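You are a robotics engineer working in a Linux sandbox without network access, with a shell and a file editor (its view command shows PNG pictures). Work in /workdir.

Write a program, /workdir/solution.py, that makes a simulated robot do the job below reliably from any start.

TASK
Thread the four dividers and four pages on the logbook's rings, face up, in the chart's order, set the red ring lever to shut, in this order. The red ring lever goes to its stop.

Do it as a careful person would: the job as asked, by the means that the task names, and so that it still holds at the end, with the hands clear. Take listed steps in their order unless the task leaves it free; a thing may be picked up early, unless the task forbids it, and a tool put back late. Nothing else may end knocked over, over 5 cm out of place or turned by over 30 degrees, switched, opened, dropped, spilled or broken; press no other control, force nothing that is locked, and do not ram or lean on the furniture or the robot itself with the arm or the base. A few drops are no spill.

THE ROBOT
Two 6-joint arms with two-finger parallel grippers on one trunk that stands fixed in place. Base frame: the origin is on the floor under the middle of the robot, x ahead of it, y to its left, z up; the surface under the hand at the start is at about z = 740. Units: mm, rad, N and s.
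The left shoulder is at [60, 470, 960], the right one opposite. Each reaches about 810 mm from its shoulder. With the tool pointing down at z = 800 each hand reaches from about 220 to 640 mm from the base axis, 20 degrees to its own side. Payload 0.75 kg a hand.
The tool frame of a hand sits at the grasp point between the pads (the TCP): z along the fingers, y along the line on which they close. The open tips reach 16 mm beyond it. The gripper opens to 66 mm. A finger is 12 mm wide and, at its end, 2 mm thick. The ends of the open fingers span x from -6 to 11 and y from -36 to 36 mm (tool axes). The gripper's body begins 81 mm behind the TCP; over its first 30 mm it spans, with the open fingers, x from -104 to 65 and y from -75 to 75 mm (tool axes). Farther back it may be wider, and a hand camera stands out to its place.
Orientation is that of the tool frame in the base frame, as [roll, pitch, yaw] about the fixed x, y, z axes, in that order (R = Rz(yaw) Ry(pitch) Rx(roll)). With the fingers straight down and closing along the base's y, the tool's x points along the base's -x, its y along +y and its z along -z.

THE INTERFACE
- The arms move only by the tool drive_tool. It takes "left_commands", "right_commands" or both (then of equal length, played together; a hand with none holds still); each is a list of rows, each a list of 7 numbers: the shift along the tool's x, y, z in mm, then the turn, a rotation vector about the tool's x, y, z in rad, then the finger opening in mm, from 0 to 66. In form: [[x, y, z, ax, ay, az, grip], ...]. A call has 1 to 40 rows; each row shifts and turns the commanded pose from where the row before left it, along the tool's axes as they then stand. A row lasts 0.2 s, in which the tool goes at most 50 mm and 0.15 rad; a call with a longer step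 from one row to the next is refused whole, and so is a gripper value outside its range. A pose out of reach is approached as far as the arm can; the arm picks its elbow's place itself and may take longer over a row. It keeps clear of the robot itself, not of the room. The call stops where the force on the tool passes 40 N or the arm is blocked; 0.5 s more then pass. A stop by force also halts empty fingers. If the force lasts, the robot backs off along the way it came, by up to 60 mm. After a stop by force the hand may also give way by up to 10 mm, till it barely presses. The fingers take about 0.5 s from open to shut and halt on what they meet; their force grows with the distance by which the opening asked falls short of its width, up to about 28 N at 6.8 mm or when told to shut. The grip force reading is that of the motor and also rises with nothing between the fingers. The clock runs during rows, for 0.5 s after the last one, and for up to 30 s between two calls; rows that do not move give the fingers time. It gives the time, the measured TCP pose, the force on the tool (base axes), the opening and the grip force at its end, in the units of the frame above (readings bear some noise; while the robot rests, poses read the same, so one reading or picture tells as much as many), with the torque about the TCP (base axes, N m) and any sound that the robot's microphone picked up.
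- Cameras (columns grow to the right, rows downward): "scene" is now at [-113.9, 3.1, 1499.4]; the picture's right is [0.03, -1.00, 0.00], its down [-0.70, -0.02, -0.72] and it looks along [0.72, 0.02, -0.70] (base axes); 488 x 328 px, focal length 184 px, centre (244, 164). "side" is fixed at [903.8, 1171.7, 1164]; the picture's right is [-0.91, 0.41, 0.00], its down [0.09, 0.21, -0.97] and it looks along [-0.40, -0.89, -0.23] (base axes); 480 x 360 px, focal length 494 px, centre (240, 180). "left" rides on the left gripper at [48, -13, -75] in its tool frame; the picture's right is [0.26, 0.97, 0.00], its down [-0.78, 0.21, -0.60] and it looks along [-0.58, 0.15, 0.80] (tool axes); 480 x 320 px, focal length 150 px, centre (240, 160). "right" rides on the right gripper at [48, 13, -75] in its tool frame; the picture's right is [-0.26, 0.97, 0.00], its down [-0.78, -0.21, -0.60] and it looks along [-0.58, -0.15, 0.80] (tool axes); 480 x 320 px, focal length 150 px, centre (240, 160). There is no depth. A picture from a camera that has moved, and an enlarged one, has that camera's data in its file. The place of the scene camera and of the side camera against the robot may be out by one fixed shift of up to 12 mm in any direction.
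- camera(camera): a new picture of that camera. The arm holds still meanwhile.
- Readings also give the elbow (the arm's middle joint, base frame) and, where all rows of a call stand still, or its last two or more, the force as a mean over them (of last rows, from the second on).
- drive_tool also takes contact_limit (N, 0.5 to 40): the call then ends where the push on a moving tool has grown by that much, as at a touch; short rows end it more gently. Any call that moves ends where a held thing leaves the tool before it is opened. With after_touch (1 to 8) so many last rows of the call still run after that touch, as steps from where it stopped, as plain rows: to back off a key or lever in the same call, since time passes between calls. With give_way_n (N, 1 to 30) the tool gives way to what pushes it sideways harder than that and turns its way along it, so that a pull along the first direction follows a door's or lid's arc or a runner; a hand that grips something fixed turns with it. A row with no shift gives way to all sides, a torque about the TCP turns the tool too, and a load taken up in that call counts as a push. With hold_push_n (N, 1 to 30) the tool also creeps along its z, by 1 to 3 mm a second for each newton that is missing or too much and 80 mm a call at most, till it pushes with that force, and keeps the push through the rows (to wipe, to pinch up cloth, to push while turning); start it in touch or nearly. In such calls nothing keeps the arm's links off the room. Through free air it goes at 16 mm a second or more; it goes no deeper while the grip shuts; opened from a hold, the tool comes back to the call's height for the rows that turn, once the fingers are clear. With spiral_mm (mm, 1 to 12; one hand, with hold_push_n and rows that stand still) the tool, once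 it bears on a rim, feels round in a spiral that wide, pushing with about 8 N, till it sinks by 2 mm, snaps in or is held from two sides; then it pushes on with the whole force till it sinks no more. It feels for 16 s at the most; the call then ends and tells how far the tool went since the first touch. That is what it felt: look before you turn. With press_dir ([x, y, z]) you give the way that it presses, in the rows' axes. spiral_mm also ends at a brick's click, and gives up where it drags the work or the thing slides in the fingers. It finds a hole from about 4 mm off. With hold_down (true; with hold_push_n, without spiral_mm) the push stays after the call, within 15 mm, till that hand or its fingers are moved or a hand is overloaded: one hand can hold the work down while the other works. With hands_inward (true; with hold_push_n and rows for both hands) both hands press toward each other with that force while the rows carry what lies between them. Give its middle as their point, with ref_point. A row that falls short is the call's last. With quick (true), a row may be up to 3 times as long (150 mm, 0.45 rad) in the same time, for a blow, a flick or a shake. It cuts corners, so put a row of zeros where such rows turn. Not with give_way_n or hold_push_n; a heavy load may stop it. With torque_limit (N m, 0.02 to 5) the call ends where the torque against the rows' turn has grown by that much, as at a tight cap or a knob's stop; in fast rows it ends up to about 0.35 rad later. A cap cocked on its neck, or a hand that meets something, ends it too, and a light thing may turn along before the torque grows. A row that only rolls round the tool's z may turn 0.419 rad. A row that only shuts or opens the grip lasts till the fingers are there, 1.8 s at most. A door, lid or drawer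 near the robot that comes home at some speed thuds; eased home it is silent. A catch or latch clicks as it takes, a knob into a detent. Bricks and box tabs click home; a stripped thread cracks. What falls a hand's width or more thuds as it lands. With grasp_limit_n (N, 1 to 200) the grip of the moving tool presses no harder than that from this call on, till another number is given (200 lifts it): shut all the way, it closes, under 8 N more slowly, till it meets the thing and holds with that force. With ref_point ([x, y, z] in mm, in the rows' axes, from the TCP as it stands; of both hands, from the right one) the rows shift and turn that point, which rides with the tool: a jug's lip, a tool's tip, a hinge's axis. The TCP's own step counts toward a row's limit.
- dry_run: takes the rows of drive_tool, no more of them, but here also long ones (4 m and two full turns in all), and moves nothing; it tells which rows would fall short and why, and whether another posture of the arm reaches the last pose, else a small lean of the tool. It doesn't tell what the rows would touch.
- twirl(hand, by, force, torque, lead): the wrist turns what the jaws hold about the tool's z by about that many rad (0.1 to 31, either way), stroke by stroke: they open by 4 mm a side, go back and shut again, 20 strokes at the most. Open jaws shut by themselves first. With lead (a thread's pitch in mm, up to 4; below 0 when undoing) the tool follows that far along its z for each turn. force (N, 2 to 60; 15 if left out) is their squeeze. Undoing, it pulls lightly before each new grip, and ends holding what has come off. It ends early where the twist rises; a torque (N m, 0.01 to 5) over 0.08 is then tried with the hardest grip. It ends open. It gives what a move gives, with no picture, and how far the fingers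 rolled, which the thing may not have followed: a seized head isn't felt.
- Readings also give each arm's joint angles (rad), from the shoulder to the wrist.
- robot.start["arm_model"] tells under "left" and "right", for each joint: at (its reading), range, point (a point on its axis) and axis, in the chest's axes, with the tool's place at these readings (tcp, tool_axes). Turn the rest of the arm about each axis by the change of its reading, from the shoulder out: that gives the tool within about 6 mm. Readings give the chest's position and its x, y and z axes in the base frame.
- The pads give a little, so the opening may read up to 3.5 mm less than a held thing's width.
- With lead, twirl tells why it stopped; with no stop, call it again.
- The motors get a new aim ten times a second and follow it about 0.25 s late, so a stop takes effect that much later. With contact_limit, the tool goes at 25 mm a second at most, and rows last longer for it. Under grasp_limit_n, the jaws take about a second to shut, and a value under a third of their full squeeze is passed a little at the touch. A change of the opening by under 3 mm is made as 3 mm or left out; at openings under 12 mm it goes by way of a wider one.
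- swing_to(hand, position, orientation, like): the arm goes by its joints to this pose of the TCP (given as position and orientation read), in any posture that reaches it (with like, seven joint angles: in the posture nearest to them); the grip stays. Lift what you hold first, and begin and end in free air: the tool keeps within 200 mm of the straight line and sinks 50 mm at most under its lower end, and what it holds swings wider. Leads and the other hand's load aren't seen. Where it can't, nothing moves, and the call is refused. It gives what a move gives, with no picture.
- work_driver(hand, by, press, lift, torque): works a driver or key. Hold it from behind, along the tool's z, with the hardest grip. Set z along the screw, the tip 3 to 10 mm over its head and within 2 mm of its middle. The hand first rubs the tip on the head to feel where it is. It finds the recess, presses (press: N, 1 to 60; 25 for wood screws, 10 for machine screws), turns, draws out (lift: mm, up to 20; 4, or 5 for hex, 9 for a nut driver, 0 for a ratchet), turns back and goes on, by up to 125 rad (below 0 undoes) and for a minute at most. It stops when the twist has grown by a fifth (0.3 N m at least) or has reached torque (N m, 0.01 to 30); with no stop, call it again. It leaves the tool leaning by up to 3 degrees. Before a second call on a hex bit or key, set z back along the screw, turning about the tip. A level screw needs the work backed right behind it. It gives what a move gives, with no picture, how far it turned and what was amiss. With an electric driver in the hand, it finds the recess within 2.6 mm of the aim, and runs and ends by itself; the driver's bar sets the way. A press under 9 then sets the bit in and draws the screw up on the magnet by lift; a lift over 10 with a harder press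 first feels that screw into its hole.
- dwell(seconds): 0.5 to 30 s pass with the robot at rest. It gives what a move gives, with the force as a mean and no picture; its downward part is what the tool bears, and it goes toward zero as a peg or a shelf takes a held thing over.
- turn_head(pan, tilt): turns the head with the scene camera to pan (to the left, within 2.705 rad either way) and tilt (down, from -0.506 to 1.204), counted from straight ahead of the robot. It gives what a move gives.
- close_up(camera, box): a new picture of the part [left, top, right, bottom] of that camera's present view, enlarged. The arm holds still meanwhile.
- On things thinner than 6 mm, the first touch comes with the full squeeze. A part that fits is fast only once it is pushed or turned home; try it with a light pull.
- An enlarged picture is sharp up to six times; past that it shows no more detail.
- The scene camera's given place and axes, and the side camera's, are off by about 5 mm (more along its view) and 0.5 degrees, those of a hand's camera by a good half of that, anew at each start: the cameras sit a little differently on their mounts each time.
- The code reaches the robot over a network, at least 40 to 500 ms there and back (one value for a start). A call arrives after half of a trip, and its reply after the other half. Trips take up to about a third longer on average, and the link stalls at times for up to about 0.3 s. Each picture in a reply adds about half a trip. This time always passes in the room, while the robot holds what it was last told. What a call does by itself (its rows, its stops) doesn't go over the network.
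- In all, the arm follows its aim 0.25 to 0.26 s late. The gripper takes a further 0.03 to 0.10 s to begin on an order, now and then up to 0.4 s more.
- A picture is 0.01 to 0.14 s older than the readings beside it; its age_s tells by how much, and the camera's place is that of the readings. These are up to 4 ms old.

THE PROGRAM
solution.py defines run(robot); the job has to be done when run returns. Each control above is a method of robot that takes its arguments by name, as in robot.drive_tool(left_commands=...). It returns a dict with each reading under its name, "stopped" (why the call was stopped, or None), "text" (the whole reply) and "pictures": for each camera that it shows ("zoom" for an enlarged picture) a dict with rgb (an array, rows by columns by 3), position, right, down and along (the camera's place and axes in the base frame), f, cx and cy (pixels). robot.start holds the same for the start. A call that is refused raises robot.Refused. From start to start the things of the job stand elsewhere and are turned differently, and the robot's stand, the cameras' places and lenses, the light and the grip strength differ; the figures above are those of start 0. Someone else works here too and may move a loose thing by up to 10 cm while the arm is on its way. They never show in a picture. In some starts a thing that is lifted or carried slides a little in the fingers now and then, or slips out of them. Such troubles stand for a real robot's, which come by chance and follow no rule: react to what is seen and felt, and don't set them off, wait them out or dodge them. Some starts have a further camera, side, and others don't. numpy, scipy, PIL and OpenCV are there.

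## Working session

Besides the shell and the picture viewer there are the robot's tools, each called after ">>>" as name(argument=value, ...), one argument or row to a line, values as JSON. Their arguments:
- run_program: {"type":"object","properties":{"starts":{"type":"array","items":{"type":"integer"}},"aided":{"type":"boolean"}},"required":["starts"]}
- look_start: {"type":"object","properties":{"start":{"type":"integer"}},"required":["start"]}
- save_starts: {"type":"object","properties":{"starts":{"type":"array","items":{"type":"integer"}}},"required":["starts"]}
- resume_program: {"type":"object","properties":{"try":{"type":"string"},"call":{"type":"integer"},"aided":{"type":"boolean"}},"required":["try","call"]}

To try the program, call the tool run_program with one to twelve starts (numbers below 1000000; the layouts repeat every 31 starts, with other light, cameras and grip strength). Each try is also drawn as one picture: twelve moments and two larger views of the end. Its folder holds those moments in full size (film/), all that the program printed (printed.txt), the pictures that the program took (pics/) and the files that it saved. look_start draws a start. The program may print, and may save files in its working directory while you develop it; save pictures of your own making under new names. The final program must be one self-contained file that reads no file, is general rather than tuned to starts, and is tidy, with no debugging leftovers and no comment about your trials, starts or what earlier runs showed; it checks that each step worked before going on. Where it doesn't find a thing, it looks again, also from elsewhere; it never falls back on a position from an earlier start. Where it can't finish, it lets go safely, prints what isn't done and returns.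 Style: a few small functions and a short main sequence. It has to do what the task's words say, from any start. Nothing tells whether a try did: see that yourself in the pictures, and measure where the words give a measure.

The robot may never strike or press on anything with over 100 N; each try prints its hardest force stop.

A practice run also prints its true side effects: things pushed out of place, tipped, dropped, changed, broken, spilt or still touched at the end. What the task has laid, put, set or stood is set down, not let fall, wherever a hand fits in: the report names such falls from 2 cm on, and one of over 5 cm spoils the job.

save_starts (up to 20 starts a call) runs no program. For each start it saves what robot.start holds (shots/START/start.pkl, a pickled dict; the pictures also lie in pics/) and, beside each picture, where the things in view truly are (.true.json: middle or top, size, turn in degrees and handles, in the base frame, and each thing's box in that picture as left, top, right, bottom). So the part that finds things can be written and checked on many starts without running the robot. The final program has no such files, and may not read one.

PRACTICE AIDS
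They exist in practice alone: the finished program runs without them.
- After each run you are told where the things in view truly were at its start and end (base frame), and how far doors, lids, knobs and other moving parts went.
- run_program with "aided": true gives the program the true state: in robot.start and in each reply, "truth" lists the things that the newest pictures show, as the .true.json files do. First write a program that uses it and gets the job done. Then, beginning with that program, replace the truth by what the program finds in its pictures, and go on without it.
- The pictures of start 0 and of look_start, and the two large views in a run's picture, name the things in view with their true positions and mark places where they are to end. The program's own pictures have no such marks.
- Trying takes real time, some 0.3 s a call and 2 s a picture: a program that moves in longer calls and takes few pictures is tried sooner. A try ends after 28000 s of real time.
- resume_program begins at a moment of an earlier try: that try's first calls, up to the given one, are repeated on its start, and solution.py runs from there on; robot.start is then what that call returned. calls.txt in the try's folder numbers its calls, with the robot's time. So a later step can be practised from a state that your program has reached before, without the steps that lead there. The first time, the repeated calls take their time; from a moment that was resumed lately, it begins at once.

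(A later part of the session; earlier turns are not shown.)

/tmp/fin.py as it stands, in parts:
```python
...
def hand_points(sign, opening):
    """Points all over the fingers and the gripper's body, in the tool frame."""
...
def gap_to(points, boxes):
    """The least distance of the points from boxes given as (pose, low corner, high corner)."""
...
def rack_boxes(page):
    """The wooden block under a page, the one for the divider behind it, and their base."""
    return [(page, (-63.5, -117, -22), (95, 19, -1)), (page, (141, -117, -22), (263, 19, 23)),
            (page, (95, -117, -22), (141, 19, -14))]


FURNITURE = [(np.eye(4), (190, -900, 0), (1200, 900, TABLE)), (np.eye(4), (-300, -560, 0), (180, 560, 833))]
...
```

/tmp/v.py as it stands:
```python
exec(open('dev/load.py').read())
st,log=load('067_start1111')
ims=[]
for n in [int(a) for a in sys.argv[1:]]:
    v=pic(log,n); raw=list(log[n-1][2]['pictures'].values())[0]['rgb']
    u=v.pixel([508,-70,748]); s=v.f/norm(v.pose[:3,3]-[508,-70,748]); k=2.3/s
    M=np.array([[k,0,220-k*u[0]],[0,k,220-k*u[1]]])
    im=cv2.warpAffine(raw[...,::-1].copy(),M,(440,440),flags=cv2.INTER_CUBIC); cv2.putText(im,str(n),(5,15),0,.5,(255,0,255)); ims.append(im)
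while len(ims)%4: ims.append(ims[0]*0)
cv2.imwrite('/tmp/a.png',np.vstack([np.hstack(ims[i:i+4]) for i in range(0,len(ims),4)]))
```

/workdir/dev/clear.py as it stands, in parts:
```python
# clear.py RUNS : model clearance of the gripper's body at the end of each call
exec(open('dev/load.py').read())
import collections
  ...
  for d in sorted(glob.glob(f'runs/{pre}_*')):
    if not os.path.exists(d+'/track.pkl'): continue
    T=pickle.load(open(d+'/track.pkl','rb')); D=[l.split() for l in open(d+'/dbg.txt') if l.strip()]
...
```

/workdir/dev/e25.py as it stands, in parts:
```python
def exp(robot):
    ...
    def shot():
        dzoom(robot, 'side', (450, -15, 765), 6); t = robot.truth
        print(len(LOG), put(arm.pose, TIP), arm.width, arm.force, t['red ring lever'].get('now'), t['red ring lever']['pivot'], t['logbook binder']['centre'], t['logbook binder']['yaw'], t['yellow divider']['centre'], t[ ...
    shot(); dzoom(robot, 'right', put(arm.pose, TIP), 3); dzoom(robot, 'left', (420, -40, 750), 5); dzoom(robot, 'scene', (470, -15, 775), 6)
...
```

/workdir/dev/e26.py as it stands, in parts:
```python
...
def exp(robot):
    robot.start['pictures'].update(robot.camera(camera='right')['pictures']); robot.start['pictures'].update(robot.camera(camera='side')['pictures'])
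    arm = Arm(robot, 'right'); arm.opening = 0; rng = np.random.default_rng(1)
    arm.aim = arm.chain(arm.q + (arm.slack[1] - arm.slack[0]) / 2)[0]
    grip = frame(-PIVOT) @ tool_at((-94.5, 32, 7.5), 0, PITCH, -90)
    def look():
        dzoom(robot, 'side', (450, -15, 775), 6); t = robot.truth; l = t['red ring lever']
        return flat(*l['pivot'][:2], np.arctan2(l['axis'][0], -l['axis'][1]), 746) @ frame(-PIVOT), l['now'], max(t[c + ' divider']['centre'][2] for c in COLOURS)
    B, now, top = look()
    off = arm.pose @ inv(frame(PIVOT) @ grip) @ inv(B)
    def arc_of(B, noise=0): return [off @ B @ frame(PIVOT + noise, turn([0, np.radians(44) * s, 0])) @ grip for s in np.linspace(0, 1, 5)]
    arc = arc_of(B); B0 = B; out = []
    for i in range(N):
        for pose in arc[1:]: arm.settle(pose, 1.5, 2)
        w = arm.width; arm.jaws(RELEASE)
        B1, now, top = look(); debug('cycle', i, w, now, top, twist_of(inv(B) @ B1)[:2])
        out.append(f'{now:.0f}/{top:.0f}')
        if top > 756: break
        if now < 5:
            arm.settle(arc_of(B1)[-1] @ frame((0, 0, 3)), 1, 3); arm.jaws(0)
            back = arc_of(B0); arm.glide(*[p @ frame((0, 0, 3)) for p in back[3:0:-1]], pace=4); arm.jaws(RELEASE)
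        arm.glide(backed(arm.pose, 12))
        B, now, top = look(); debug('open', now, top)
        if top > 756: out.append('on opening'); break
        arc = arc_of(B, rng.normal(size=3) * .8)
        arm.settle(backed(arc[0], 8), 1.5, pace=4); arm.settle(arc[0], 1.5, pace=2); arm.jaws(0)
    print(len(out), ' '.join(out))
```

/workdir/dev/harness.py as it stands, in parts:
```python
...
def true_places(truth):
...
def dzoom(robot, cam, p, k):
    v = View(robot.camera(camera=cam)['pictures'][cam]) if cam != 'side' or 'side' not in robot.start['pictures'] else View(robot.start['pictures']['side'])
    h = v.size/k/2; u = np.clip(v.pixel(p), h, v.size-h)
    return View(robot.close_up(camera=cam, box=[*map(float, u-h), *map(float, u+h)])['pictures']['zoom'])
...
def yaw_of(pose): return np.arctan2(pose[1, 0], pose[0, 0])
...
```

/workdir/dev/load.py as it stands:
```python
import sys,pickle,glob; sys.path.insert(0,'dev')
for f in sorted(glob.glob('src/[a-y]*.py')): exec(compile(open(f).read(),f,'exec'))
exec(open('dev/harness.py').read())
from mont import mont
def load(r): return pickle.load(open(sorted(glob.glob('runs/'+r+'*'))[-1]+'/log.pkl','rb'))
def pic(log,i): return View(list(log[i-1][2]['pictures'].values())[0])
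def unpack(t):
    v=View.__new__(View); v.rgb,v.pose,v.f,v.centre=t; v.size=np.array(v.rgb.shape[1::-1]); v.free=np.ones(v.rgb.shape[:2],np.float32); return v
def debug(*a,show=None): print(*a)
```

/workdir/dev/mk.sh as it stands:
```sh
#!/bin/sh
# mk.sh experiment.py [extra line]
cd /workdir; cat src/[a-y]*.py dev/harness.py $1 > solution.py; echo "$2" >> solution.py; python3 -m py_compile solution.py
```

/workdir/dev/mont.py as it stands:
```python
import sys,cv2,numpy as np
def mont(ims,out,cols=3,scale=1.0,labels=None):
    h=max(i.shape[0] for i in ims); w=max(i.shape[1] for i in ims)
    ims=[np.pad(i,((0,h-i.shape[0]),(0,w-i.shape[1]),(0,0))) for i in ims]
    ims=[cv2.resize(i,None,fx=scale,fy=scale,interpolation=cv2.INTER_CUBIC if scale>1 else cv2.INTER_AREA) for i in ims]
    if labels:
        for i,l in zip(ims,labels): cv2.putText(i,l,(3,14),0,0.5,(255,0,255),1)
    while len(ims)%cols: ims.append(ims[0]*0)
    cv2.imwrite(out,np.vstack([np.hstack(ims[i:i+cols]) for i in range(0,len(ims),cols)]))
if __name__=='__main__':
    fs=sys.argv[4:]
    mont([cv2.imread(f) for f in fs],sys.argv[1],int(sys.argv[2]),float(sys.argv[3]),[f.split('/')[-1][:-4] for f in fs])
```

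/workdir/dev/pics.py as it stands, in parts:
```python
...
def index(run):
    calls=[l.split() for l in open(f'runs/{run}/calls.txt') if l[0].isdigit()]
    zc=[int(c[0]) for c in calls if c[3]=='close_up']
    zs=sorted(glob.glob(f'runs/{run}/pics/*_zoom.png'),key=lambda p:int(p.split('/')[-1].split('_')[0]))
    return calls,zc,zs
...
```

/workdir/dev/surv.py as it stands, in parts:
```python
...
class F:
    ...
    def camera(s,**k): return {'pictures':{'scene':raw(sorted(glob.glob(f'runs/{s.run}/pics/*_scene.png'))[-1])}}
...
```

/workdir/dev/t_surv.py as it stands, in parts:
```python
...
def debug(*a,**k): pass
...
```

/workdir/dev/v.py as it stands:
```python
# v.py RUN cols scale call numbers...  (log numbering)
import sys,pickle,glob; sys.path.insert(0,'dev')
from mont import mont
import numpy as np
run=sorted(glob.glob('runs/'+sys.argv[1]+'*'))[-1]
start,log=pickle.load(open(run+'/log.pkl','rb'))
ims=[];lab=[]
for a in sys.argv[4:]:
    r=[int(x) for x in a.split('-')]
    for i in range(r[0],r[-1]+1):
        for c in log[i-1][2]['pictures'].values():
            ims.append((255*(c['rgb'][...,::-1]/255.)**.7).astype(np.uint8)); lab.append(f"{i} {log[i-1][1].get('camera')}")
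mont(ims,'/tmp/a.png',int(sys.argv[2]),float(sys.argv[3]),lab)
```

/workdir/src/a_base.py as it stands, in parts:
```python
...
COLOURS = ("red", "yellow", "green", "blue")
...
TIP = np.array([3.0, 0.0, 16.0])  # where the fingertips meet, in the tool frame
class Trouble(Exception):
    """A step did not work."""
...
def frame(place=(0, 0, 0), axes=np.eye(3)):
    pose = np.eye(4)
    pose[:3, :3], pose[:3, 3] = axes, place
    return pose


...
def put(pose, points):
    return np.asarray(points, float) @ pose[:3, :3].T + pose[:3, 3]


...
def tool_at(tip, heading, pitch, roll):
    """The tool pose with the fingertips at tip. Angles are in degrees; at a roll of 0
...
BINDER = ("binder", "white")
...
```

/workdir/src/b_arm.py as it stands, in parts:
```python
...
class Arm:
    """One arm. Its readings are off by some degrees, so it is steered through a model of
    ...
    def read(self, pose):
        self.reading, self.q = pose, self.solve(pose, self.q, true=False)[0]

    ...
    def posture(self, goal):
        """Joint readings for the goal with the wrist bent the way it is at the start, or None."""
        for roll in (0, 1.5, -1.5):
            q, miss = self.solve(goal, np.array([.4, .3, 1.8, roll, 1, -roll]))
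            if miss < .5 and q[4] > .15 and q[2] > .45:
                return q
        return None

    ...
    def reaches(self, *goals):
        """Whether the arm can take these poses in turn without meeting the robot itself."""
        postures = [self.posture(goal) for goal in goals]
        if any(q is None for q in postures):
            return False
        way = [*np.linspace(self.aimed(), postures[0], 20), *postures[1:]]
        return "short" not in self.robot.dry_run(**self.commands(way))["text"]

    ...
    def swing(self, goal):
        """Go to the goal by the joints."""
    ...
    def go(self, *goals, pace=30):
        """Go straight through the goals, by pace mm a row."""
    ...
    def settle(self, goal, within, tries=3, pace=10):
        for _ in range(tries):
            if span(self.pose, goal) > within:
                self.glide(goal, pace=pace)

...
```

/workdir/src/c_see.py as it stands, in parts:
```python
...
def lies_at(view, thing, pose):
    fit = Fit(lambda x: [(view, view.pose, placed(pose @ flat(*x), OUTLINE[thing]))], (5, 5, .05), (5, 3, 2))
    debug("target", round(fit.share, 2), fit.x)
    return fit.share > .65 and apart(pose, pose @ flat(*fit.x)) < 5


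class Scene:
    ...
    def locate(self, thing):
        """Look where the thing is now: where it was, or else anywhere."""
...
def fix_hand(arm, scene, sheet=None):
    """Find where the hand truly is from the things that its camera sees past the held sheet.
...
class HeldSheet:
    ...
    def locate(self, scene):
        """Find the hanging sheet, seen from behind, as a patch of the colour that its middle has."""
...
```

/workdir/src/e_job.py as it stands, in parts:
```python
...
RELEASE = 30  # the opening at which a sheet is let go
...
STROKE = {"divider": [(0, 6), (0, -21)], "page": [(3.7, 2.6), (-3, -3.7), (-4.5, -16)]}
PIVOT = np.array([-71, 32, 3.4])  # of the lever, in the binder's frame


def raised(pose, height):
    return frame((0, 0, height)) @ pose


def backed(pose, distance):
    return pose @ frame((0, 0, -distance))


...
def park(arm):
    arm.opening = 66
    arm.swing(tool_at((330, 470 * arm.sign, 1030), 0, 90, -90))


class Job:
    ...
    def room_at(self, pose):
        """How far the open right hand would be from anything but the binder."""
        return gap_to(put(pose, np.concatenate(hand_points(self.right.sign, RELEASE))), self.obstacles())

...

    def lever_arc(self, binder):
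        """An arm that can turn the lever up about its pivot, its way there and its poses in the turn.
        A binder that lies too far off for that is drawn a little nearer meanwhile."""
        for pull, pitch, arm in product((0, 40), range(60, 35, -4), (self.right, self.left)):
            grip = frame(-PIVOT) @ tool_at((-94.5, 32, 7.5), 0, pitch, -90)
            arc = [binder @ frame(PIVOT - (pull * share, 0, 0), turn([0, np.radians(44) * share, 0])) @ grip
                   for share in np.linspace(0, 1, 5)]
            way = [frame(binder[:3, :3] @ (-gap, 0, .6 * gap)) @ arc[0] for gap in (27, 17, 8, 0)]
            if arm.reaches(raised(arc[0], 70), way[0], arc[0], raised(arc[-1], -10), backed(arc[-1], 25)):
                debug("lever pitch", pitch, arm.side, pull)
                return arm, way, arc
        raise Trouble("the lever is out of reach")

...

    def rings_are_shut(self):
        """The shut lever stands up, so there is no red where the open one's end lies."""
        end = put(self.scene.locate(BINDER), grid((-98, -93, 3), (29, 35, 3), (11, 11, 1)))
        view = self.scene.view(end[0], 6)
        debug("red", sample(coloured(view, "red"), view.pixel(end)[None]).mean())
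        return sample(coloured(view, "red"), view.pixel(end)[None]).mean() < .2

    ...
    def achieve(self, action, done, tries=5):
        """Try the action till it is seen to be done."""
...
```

View /tmp/a.png

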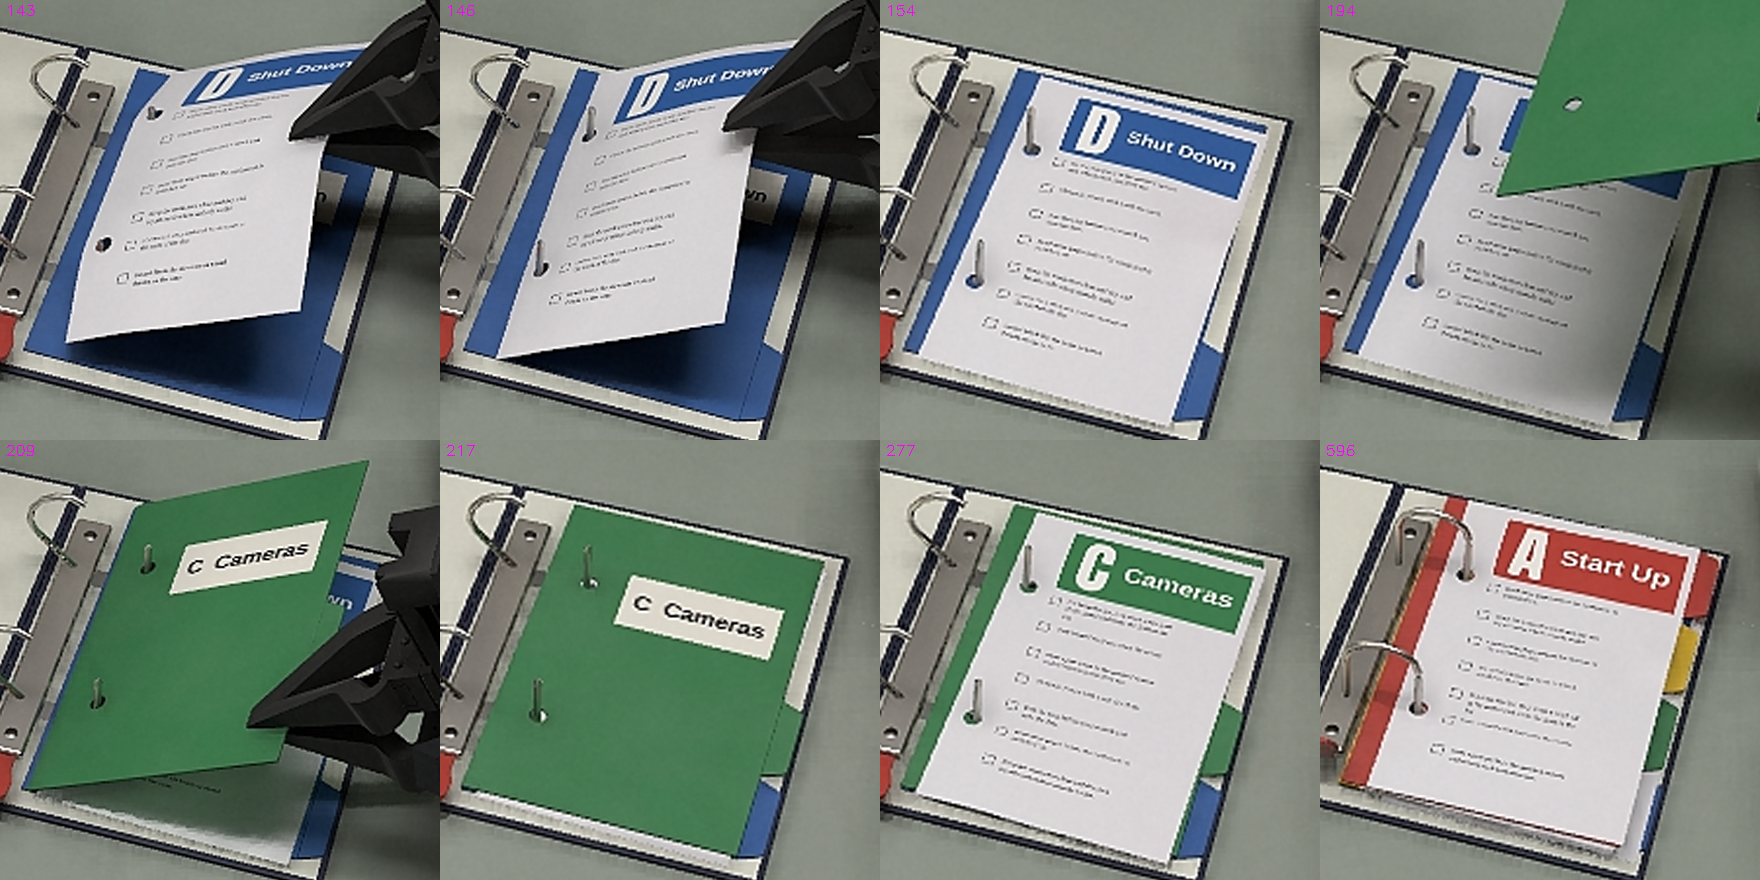

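```bash
cd /workdir && export OPENBLAS_NUM_THREADS=1; python3 /tmp/v.py 277 326 418 501 558 596; awk '$1>=278 && ($2=="holes"||$2=="pitch"||$2=="LOOSE"||$2=="lay"||$2=="lever"||$2=="TROUBLE")' runs/067_start1111/dbg.txt | paste - - | cut -c1-130
```

```text
308 holes [-2.6 -7.4 46.4 -2.4 -7.1 44.6]	308 pitch 30
312 holes [-4.4 -1.9 16.5 -3.9 -1.7 15.4]	316 holes [ 0.7 -0.9  6.1  1.1 -0.8  5.5]
319 holes [ -1.8   0.9 -15.3  -1.8   0.7 -15.1]	319 pitch 39
319 lay [-60. -93.  13.]	376 holes [-2.3  7.4 60.5 -7.4  0.8 46.2]
376 pitch 33	380 holes [ 5.1 -0.2 12.6  4.4 -4.4 11. ]
385 holes [-1.4  1.4  0.8 -2.   1.6 -0.5]	390 holes [ 0.6  1.8  0.7 -0.2  1.7  0.5]
395 holes [1.8 3.8 2.3 1.6 3.2 3. ]	400 holes [3.7 2.5 2.3 3.3 1.9 2.6]
405 holes [0.6 2.7 1.9 0.4 2.5 1.4]	408 holes [ -0.3  -2.2 -10.6  -0.1   0.5 -10. ]
411 holes [  0.5  -1.1 -17.5   0.4   0.4 -16.9]	411 LOOSE [  0.5  -1.1 -17.5   0.4   0.4 -16.9] True
411 pitch 54	411 lay [-30. -93.  13.]
463 holes [-4.4 -7.2 44.7 -4.1 -7.6 43.8]	463 pitch 31
467 holes [-3.5 -0.6 18.3 -3.5 -0.4 18.1]	472 holes [-2.   0.1  5.1 -2.3  0.5  4.9]
476 holes [-0.7  0.   5.3 -0.7  0.2  5.3]	479 holes [-1.8  0.6 -6.8 -1.8 -1.  -5.5]
483 holes [-11.1 -10.3  31.9 -11.3 -12.5  30. ]	483 pitch 31
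487 holes [ 0.4 -0.9 14.8  0.5 -1.3 14. ]	491 holes [-0.5 -0.5  5.9 -0.7 -0.1  6.1]
494 holes [  0.3   0.3 -10.4  -0.5   0.3  -9.8]	494 pitch 39
494 lay [-60. -93.  13.]	537 holes [ -1.3  -5.1  45.   -2.  -11.5  39.4]
537 pitch 30	541 holes [-0.2  2.3 13.5 -0.4  2.4 13.1]
545 holes [-0.2  4.4  2.2 -0.5  4.3  2.3]	548 holes [  0.1  -1.3 -11.9   0.1  -0.9 -12.2]
551 holes [  0.1  -0.2 -14.9  -0.1   0.5 -15.1]	551 LOOSE [  0.1  -0.2 -14.9  -0.1   0.5 -15.1] True
551 pitch 39	551 lay [ -0. -93.  13.]
560 lever pitch 40 left 0	
```

View /tmp/a.png

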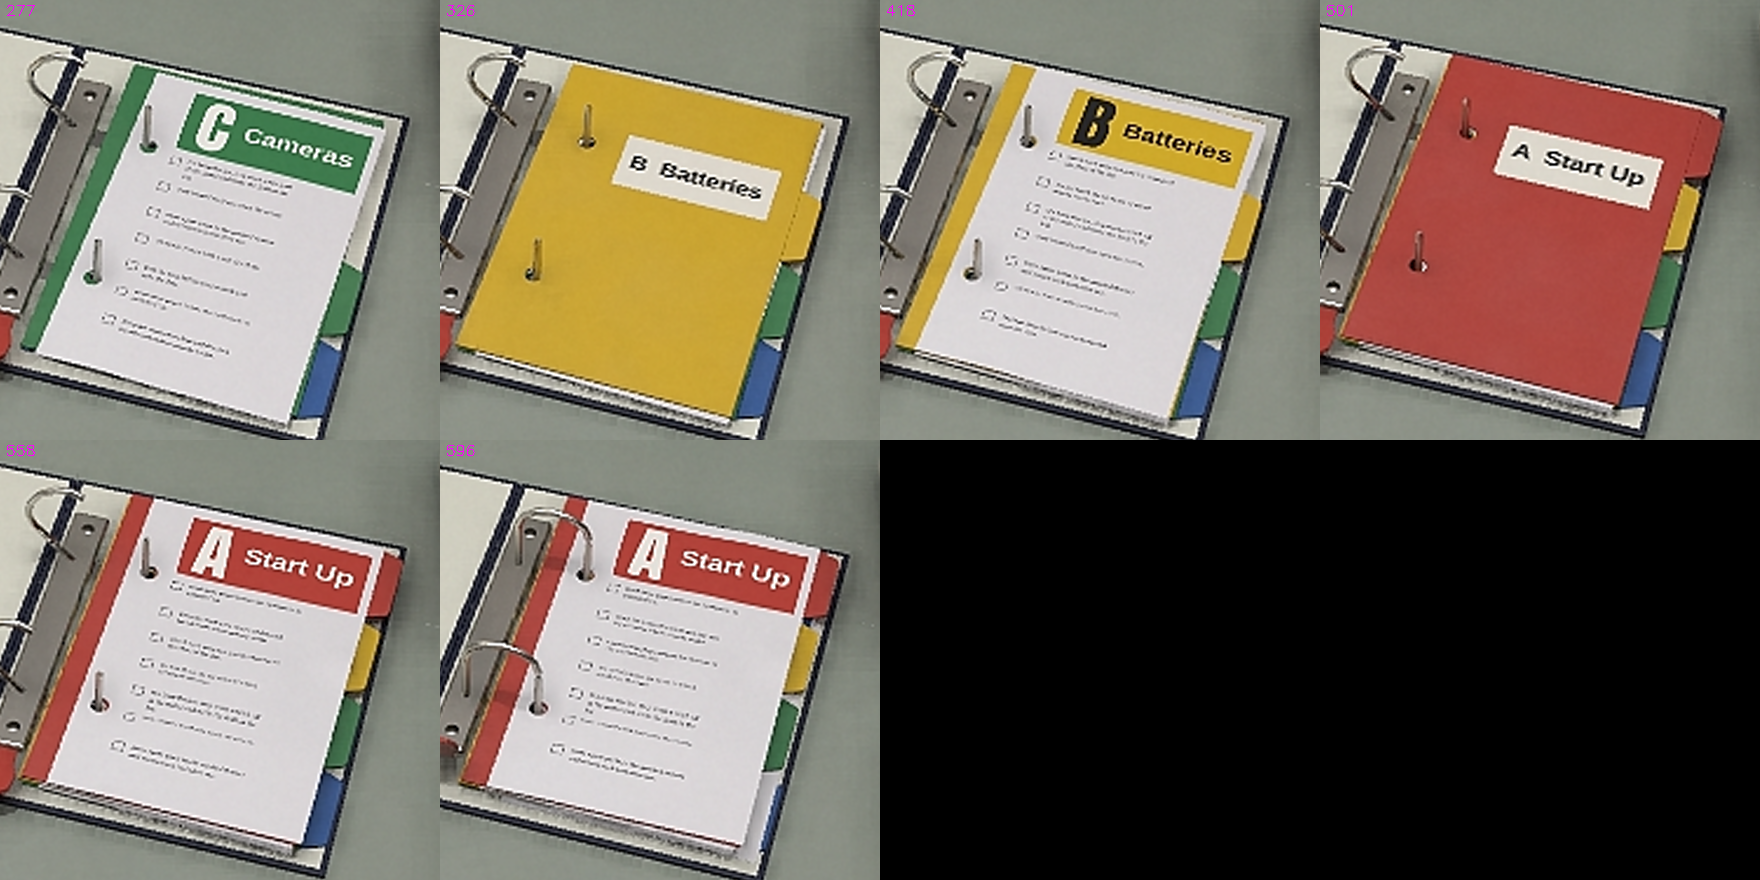

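```bash
cd /workdir && export OPENBLAS_NUM_THREADS=1; cat > /tmp/l.py <<'E'
exec(open('dev/load.py').read())
for d in sys.argv[1:]:
    d='runs/'+d; T=pickle.load(open(d+'/track.pkl','rb')); n0=[int(l.split()[0]) for l in open(d+'/dbg.txt') if 'lever pitch' in l][0]
    st,log=pickle.load(open(d+'/log.pkl','rb')); print(d)
    for n,side,pose,op,err,P in T:
        if n>n0 and op==0:
            L=inv(P[BINDER])@pose; r=log[n-1][2]
            print('  ',n,put(L,TIP),round(np.degrees(np.arctan2(-L[2,2],L[0,2]))),r[side+'_width'],r[side+'_force'],[l for l in r['text'].split('\n') if 'sound' in l])
E
python3 /tmp/l.py 067_start1111 067_start777041 | head -28; grep -h "lever pitch" runs/0{48,56,67}*/dbg.txt | cut -d' ' -f4- | sort | uniq -c | paste -s; python3 - <<'E'
import json,glob
for s in range(31):
    for f in glob.glob(f'shots/{s}/pics/*scene.true.json'):
        d=json.load(open(f)); d=d if isinstance(d,list) else d.get('things',d)
        print(s,[(t['centre'][:2],t['yaw']) for t in d if 'binder' in t['name']],end='; ')
E
```

```text
runs/067_start1111
   576 [-93.   32.2   7.9] 40 17.3 [0.0, 1.1, 0.3] []
   578 [-93.7  33.7   7.5] 51 17.3 [1.4, -5.0, -1.9] []
   579 [-95.9  31.3   8.4] 51 17.3 [0.1, -1.3, -1.5] []
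   581 [-91.1  33.3  13.6] 62 17.3 [0.9, -2.6, -1.9] []
   582 [-92.6  32.4  13. ] 62 17.3 [2.5, -4.4, -3.1] []
   584 [-84.6  31.9  21.4] 73 17.3 [4.4, -6.0, 3.4] []
   585 [-85.9  31.5  21.6] 72 17.3 [3.3, -4.4, 2.7] []
   587 [-85.8  31.3  23.7] 84 17.3 [0.0, -1.0, -0.6] []
runs/067_start777041
   581 [-94.8  31.2   7.1] 40 17.1 [-0.4, 0.9, 2.1] []
   583 [-94.1  31.9   7.7] 51 17.1 [-0.4, 3.0, -0.4] []
   584 [-93.2  31.7   9. ] 51 17.1 [1.9, -1.4, -1.4] []
   586 [-88.6  38.4  11.3] 59 0.0 [-1.1, 1.7, 0.1] []
   614 [-97.   32.7   2. ] 41 16.8 [0.6, -2.4, -0.4] []
   616 [-97.   33.5   2.5] 52 16.8 [0.8, -3.1, -1.8] []
   617 [-95.6  34.6   2.7] 51 16.8 [2.4, -3.3, -3.2] []
   619 [-93.6  34.2  10.2] 63 16.8 [-2.4, 4.0, -0.4] []
   620 [-93.5  33.9  10. ] 62 16.8 [2.6, -2.5, -2.9] []
   622 [-88.5  34.4  17.6] 73 0.0 [-3.3, 4.0, 0.2] []
   623 [-89.1  33.3  17.8] 73 0.0 [0.8, -0.3, 0.1] []
      3 40 left 0	      3 44 left 0	      2 44 right 0	      2 48 left 0	      3 48 right 0	      2 52 left 0	      4 52 right 0	      5 56 right 0	     11 60 right 0
0 [([457.0, -108.0], -90.0)]; 1 [([458.0, -73.0], -97.0)]; 2 [([459.0, -68.0], -94.0)]; 3 [([510.0, -64.0], -88.0)]; 4 [([439.0, -72.0], -100.0)]; 5 [([450.0, -63.0], -97.0)]; 6 [([437.0, -65.0], -101.0)]; 7 [([473.0, -83.0], -95.0)]; 8 [([480.0, -75.0], -84.0)]; 9 [([446.0, -87.0], -93.0)]; 10 [([418.0, -182.0], -91.0)]; 11 [([457.0, -63.0], -95.0)]; 12 [([517.0, -75.0], -90.0)]; 13 [([485.0, -135.0], -89.0)]; 14 [([458.0, -71.0], -100.0)]; 15 [([455.0, -124.0], -93.0)]; 16 [([516.0, -63.0], -89.0)]; 17 [([440.0, -111.0], -88.0)]; 18 [([503.0, -70.0], -79.0)]; 19 [([492.0, -67.0], -99.0)]; 20 [([439.0, -184.0], -94.0)]; 21 [([426.0, -118.0], -81.0)]; 22 [([509.0, -63.0], -85.0)]; 23 [([489.0, -88.0], -92.0)]; 24 [([450.0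, -68.0], -75.0)]; 25 [([451.0, -72.0], -85.0)]; 26 [([510.0, -69.0], -107.0)]; 27 [([436.0, -127.0], -95.0)]; 28 [([452.0, -61.0], -85.0)]; 29 [([426.0, -180.0], -93.0)]; 30 [([441.0, -75.0], -93.0)]; 
```

```bash
cd /workdir && export OPENBLAS_NUM_THREADS=1; cat > dev/reach2.py <<'E'
exec(open('dev/load.py').read())
import json
st=pickle.load(open('shots/0/start.pkl','rb'))
class R: start=st
right,left=Arm(R,'right'),Arm(R,'left')
for s in range(31):
    d=json.load(open(glob.glob(f'shots/{s}/pics/*scene.true.json')[0])); d=d if isinstance(d,list) else d.get('things',d)
    P=true_places({t['name']:t for t in d}); B=P[BINDER]
    boxes=[b for c in COLOURS if ('page',c) in P for b in rack_boxes(P['page',c])]+FURNITURE
    row=[]
    for h in (0,10,20,30,40):
        cell=''
        for p in (32,38,44):
            poses=[B@tool_at(t,h,p,0)@frame((0,33,0)) for t in ((-115,34,15),(-91,34,4),(-84,34,26),(-115,34,80))]
            ok=all(right.posture(T) is not None for T in poses)
            room=min(gap_to(put(T,hand_points(-1,66)[1]),boxes) for T in poses)
            cell+=f'{room:3.0f}' if ok else '  -'
        row.append(cell)
    l=''
    for h in (-90,-70,-50):
        for p in (45,55,65):
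            T=B@tool_at((-20,70,0),h,p,-90)
            l+=f"{gap_to(put(T,hand_points(1,0)[1]),boxes):3.0f}" if all(left.posture(raised(T,z)) is not None for z in (-30,0,70)) else '  -'
        l+=' |'
    print(f'{s:2d}',B[:2,3].round(),f'{np.degrees(yaw_of(B)):4.0f}',' |'.join(row),' || ',l)
E
python3 dev/reach2.py
```

```text
 0 [457. -76.]    0   -  -  - |  -  -  - |  -  -  - |  -  -  - |  -  -  -  ||   25 43 61 | 25 43 61 |  - 43 61 |
 1 [462. -41.]   -7   -  -  - |  -  -  - |  -  -  - |  -  -  - |  -  -  -  ||   25 43 61 | 25 43 61 |  - 43 61 |
 2 [461. -36.]   -4   -  -  - |  -  -  - |  -  -  - |  -  -  - |  -  -  -  ||   25 43 61 | 25 43 61 |  -  - 61 |
 3 [509. -32.]    2   -  -  - |  -  -  - |  -  -  - |  -  -  - |  -  -  -  ||   25 43 61 | 25 43 61 |  - 43 61 |
 4 [445. -40.]  -10   -  -  - |  -  -  - |  -  -  - |  -  -  - |  -  -  -  ||   25 43 61 | 25 43 61 | 25 43 61 |
 5 [454. -31.]   -7   -  -  - |  -  -  - |  -  -  - |  -  -  - |  -  -  -  ||   25 43 61 | 25 43 61 |  - 43 61 |
 6 [443. -34.]  -11   -  -  - |  -  -  - |  -  -  - |  -  -  - |  -  -  -  ||   25 43 61 | 25 43 61 | 25 43 61 |
 7 [476. -51.]   -5   -  -  - |  -  -  - |  -  -  - |  -  -  - |  -  -  -  ||   25 43 61 | 25 43 61 |  - 43 61 |
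 8 [477. -43.]    6   -  -  - |  -  -  - |  -  -  - |  -  -  - |  -  -  -  ||   25 43 61 | 25 43 61 |  - 43 61 |
 9 [448. -55.]   -3   -  -  - |  -  -  - |  -  -  - |  -  -  - |  -  -  -  ||   25 43 61 | 25 43 61 |  -  - 61 |
10 [ 419. -150.]   -1   -  -  - |  -  -  - |  -  -  - |  -  -  - |  -  -  -  ||   25 43 61 | 25 43 61 |  - 43 61 |
11 [460. -31.]   -5   -  -  - |  -  -  - |  -  -  - |  -  -  - |  -  -  -  ||   25 43 61 | 25 43 61 |  -  - 61 |
12 [517. -43.]    0   -  -  - |  -  -  - |  -  -  - |  -  -  - |  -  -  -  ||   25 43 61 | 25 43 61 |  - 43 61 |
13 [ 484. -103.]    1   -  -  - |  -  -  - |  -  -  - |  -  -  - |  -  -  -  ||   25 43 61 | 25 43 61 |  - 43 61 |
14 [464. -39.]  -10   -  -  - |  -  -  - |  -  -  - |  -  -  - |  -  -  -  ||   25 43 61 | 25 43 61 | 25 43 61 |
15 [457. -92.]   -3   -  -  - |  -  -  - |  -  -  - |  -  -  - |  -  -  -  ||   25 43 61 | 25 43 61 |  - 43 61 |
16 [515. -31.]    1   -  -  - |  -  -  - |  -  -  - |  -  -  - |  -  -  -  ||   25 43 61 | 25 43 61 |  - 43 61 |
17 [439. -79.]    2   -  -  - |  -  -  - |  -  -  - |  -  -  - |  -  -  -  ||   25 43 61 | 25 43 61 |  - 43 61 |
18 [497. -39.]   11   -  -  - |  -  -  - |  -  -  - |  -  -  - |  -  -  -  ||   25 43 61 | 25 43 61 | 25 43 61 |
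19 [497. -35.]   -9   -  -  - |  -  -  - |  -  -  - |  -  -  - |  -  -  -  ||   25 43 61 | 25 43 61 | 25 43 61 |
20 [ 441. -152.]   -4   -  -  - |  -  -  - |  -  -  - |  -  -  - |  -  -  -  ||   25 43  - | 25 43 61 |  - 43 61 |
21 [421. -86.]    9   -  -  - |  -  -  - |  -  -  - |  -  -  - |  -  -  -  ||   25 43 61 |  - 43 61 | 25 43 61 |
22 [506. -31.]    5   -  -  - |  -  -  - |  -  -  - |  -  -  - |  -  -  -  ||   25 43 61 | 25 43 61 |  - 43 61 |
23 [490. -56.]   -2   -  -  - |  -  -  - |  -  -  - |  -  -  - |  -  -  -  ||   25 43 61 | 25 43 61 |  - 43 61 |
24 [442. -37.]   15   -  -  - |  -  -  - |  -  -  - |  -  -  - |  -  -  -  ||   25 43 61 |  -  - 61 | 25 43 61 |
25 [448. -40.]    5   -  -  - |  -  -  - |  -  -  - |  -  -  - |  -  -  -  ||   25 43 61 | 25 43 61 |  -  - 61 |
26 [519. -38.]  -17   -  -  - |  -  -  - |  -  -  - |  -  -  - |  -  -  -  ||    -  -  - | 25 43 61 | 25 43 61 |
27 [439. -95.]   -5   -  -  - |  -  -  - |  -  -  - |  -  -  - |  -  -  -  ||   25 43 61 | 25 43 61 |  - 43 61 |
28 [449. -29.]    5   -  -  - |  -  -  - |  -  -  - |  -  -  - |  -  -  -  ||   25 43 61 | 25 43 61 |  -  - 61 |
29 [ 428. -148.]   -3   -  -  - |  -  -  - |  -  -  - |  -  -  - |  -  -  -  ||   25 43 61 | 25 43 61 |  - 43 61 |
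30 [443. -43.]   -3   -  -  - |  -  -  - |  -  -  - |  -  -  - |  -  -  -  ||   25 43 61 | 25 43 61 |  -  - 61 |
```

```bash
cd /workdir && export OPENBLAS_NUM_THREADS=1; sed -i 's/tool_at(t,h,p,0)@frame((0,33,0))/tool_at(t,h,p,180)@frame((0,-33,0))/; s/,. || .,l)/)/; s/for h in (-90,-70,-50)/for h in ()/; s/(0,10,20,30,40)/(0,10,20,30,40,50)/' dev/reach2.py; python3 dev/reach2.py
```

```text
 0 [457. -76.]    0  22 33 43 | 22 33 43 | 15 30 43 | 10 23 36 |  5 19 31 |  5 18  -
 1 [462. -41.]   -7  22 33 43 | 22 33 43 | 22 33 43 | 18 33 43 | 15 29 41 | 13 25 37
 2 [461. -36.]   -4  22 33 43 | 22 33 43 | 21 33 43 | 15 31 43 | 13 25 37 | 10 22 34
 3 [509. -32.]    2  22 33 43 | 22 33 43 | 22 33 43 | 22 33 43 | 22 33 43 |  -  -  -
 4 [445. -40.]  -10  22 33 40 | 22 33 41 | 19 33 38 | 15 27 39 |  6 19 33 |  4 16 27
 5 [454. -31.]   -7  22 33 43 | 22 33 43 | 20 33 43 | 15 30 43 | 10 22 35 |  6 19 31
 6 [443. -34.]  -11  22 33 40 | 22 33 40 | 20 33 38 | 15 28 39 |  6 20 33 |  4 16 27
 7 [476. -51.]   -5  22 33 43 | 22 33 43 | 22 33 43 | 22 33 43 | 20 33 43 | 20 33 43
 8 [477. -43.]    6  22 33 43 | 22 33 43 | 20 33 43 | 17 32 43 | 17 30  - |  -  -  -
 9 [448. -55.]   -3  22 33 38 | 20 31 36 | 15 28 36 |  6 19 33 |  4 16 26 |  4 12 21
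10 [ 419. -150.]   -1  -1  3  8 | -3  1  5 | -2  1  6 | -6  3 10 | -7  3 12 | -7  3 11
11 [460. -31.]   -5  22 33 43 | 22 33 43 | 21 33 43 | 15 31 43 | 12 24 37 | 10 22 34
12 [517. -43.]    0  22 33 43 | 22 33 43 | 22 33 43 | 22 33 43 | 22 33 43 |  -  -  -
13 [ 484. -103.]    1  22 33 43 | 22 33 43 | 22 33 43 | 22 33 43 | 22 33 43 |  -  -  -
14 [464. -39.]  -10  22 33 43 | 22 33 43 | 22 33 43 | 22 33 43 | 17 33 43 | 16 29 41
15 [457. -92.]   -3  22 33 43 | 22 33 43 | 17 33 43 | 14 26 39 |  7 20 33 |  6 18 29
16 [515. -31.]    1  22 33 43 | 22 33 43 | 22 33 43 | 22 33 43 | 22 33 43 |  -  -  -
17 [439. -79.]    2  15 21 26 | 12 19 24 |  4 16 26 |  2 10 20 | -4  4 14 | -5  3  -
18 [497. -39.]   11  22 33 43 | 22 33 43 | 22 33 43 | 22 33 43 |  - 33  - |  -  -  -
19 [497. -35.]   -9  22 33 43 | 22 33 43 | 22 33 43 | 22 33 43 | 22 33 43 | 22 33 43
20 [ 441. -152.]   -4  19 27 32 | 18 26 31 | 12 25 30 |  4 17 30 |  4 12 22 |  1  7 17
21 [421. -86.]    9  -5 -2  3 | -4 -1  4 | -7  3  8 | -7  3 12 | -7  3  8 |  -  -  -
22 [506. -31.]    5  22 33 43 | 22 33 43 | 22 33 43 | 22 33 43 | 22 33  - |  -  -  -
23 [490. -56.]   -2  22 33 43 | 22 33 43 | 22 33 43 | 22 33 43 | 22 33 43 | 22 33  -
24 [442. -37.]   15   7 18 23 |  4 15 26 | -1  6 17 | -6  3 13 |  -  3  - |  -  -  -
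25 [448. -40.]    5  20 28 33 | 15 27 32 |  5 18 32 |  4 15 24 |  3  9 19 |  -  8  -
26 [519. -38.]  -17   -  -  - | 22 33 43 | 22 33 43 | 22 33 43 | 22 33 43 | 22 33 43
27 [439. -95.]   -5  18 25 30 | 17 24 29 | 11 24 28 |  4 17 30 |  4 11 21 | -0  6 16
28 [449. -29.]    5  21 29 34 | 15 28 33 |  5 19 32 |  4 16 25 |  4 10 20 |  4  9  -
29 [ 428. -148.]   -3   9 13 18 |  8 11 16 |  4 11 16 | -1  7 18 | -6  3 12 | -6  3 12
30 [443. -43.]   -3  20 28 33 | 17 26 31 | 11 24 31 |  4 17 30 |  4 12 22 |  2  8 17
```

```bash
cd /workdir && export OPENBLAS_NUM_THREADS=1; cp -r src old/src_e; python3 - <<'E'
import re
s=open('src/e_job.py').read()
a=s.index('    def lever_arc(self, binder):'); b=s.index('    def rings_are_shut(self):')
s=s[:a]+'''    def hold_down(self, binder):
        """Press on the binder's spine with the left hand, or the lever would lift it."""
        for heading, pitch in product((-70, -85, -55), (55, 65, 45)):
            spot = binder @ tool_at((10, 68, 0), heading, pitch, -90)
            if self.left.reaches(raised(spot, 80), raised(spot, -20)):
                self.left.opening = 0
                self.left.swing(raised(spot, 80))
                fix_hand(self.left, self.scene)
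                self.left.go(raised(spot, 15))
                return self.left.go(raised(spot, -PRESS), pace=5)
        raise Trouble("the binder is out of the left hand's reach")

    def lever_way(self, binder):
        """Poses in which the right hand's lower finger goes under the lever's end, then pushes it up."""
        for heading, pitch in product((0, 10, 20, 30), range(44, 61, 4)):
            way = [binder @ tool_at((x, 33, z), heading, pitch, 180) @ frame((0, -RELEASE / 2, 0)) for x, z in LEVER_WAY]
            if self.room_at(raised(way[0], 8)) > 10 and self.right.reaches(raised(way[0], 70), *way, raised(way[-1], 70)):
                debug("lever pitch", pitch, heading)
                return way
        raise Trouble("the lever is out of reach")

    def shut_rings(self):
        binder, arm = self.scene.locate(BINDER), self.right
        way = self.lever_way(binder)
        self.hold_down(binder)
        lever_snap(self, None)
        arm.opening = RELEASE
        arm.swing(raised(way[0], 70))
        fix_hand(arm, self.scene)
        arm.go(raised(way[0], 25))
        view = fix_hand(arm, self.scene)
        if not view or not lies_at(view, BINDER, binder):
            raise Trouble("the binder is not where it was seen")
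        for pose in way:
            arm.settle(pose, 1.5, pace=2)
            lever_snap(self, pose)
        for arm in (self.right, self.left):
            arm.go(backed(arm.pose, 15), raised(backed(arm.pose, 15), 70), pace=10)
            park(arm)

'''+s[b:]
s=s.replace('''PIVOT = np.array([-71, 32, 3.4])  # of the lever, in the binder's frame
''','''LEVER_WAY = [(-108, 12), (-100, 4), (-91, 3), (-88, 12), (-83, 22)]  # x and z in the binder's frame
PRESS = 15
''')
open('src/e_job.py','w').write(s)
E
cat > dev/e27.py <<'E'
SNAP = False
def lever_snap(job, goal):
    r = job.left.robot; B = job.places[BINDER]
    if 'side' in r.start['pictures']: dzoom(r, 'side', put(B, (-60, 32, 30)), 6)
    r.camera(camera='right')
    if not r.truth: return
    r.camera(camera='scene'); t = r.truth; l = t['red ring lever']
    debug('lever', put(inv(B) @ job.right.pose, TIP + (0, 15, 0)), job.right.force, 'L', put(inv(B) @ job.left.pose, TIP), job.left.force, l.get('now'), l.get('pivot'), t['logbook binder']['yaw'])
def exp(robot):
    job = Job(robot)
    job.achieve(job.look_around, lambda: job.order)
    job.scene.places = job.places = {BINDER: job.places[BINDER]}
    lever_snap(job, None)
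    job.achieve(job.shut_rings, job.rings_are_shut, 2)
E
sh dev/mk.sh dev/e27.py; ls shots/{0,10,21,26,22,7,12,24}/pics/*side.png
```

```text
shots/0/pics/000_side.png
shots/10/pics/000_side.png
shots/12/pics/000_side.png
shots/21/pics/000_side.png
shots/22/pics/000_side.png
shots/24/pics/000_side.png
shots/26/pics/000_side.png
shots/7/pics/000_side.png
```

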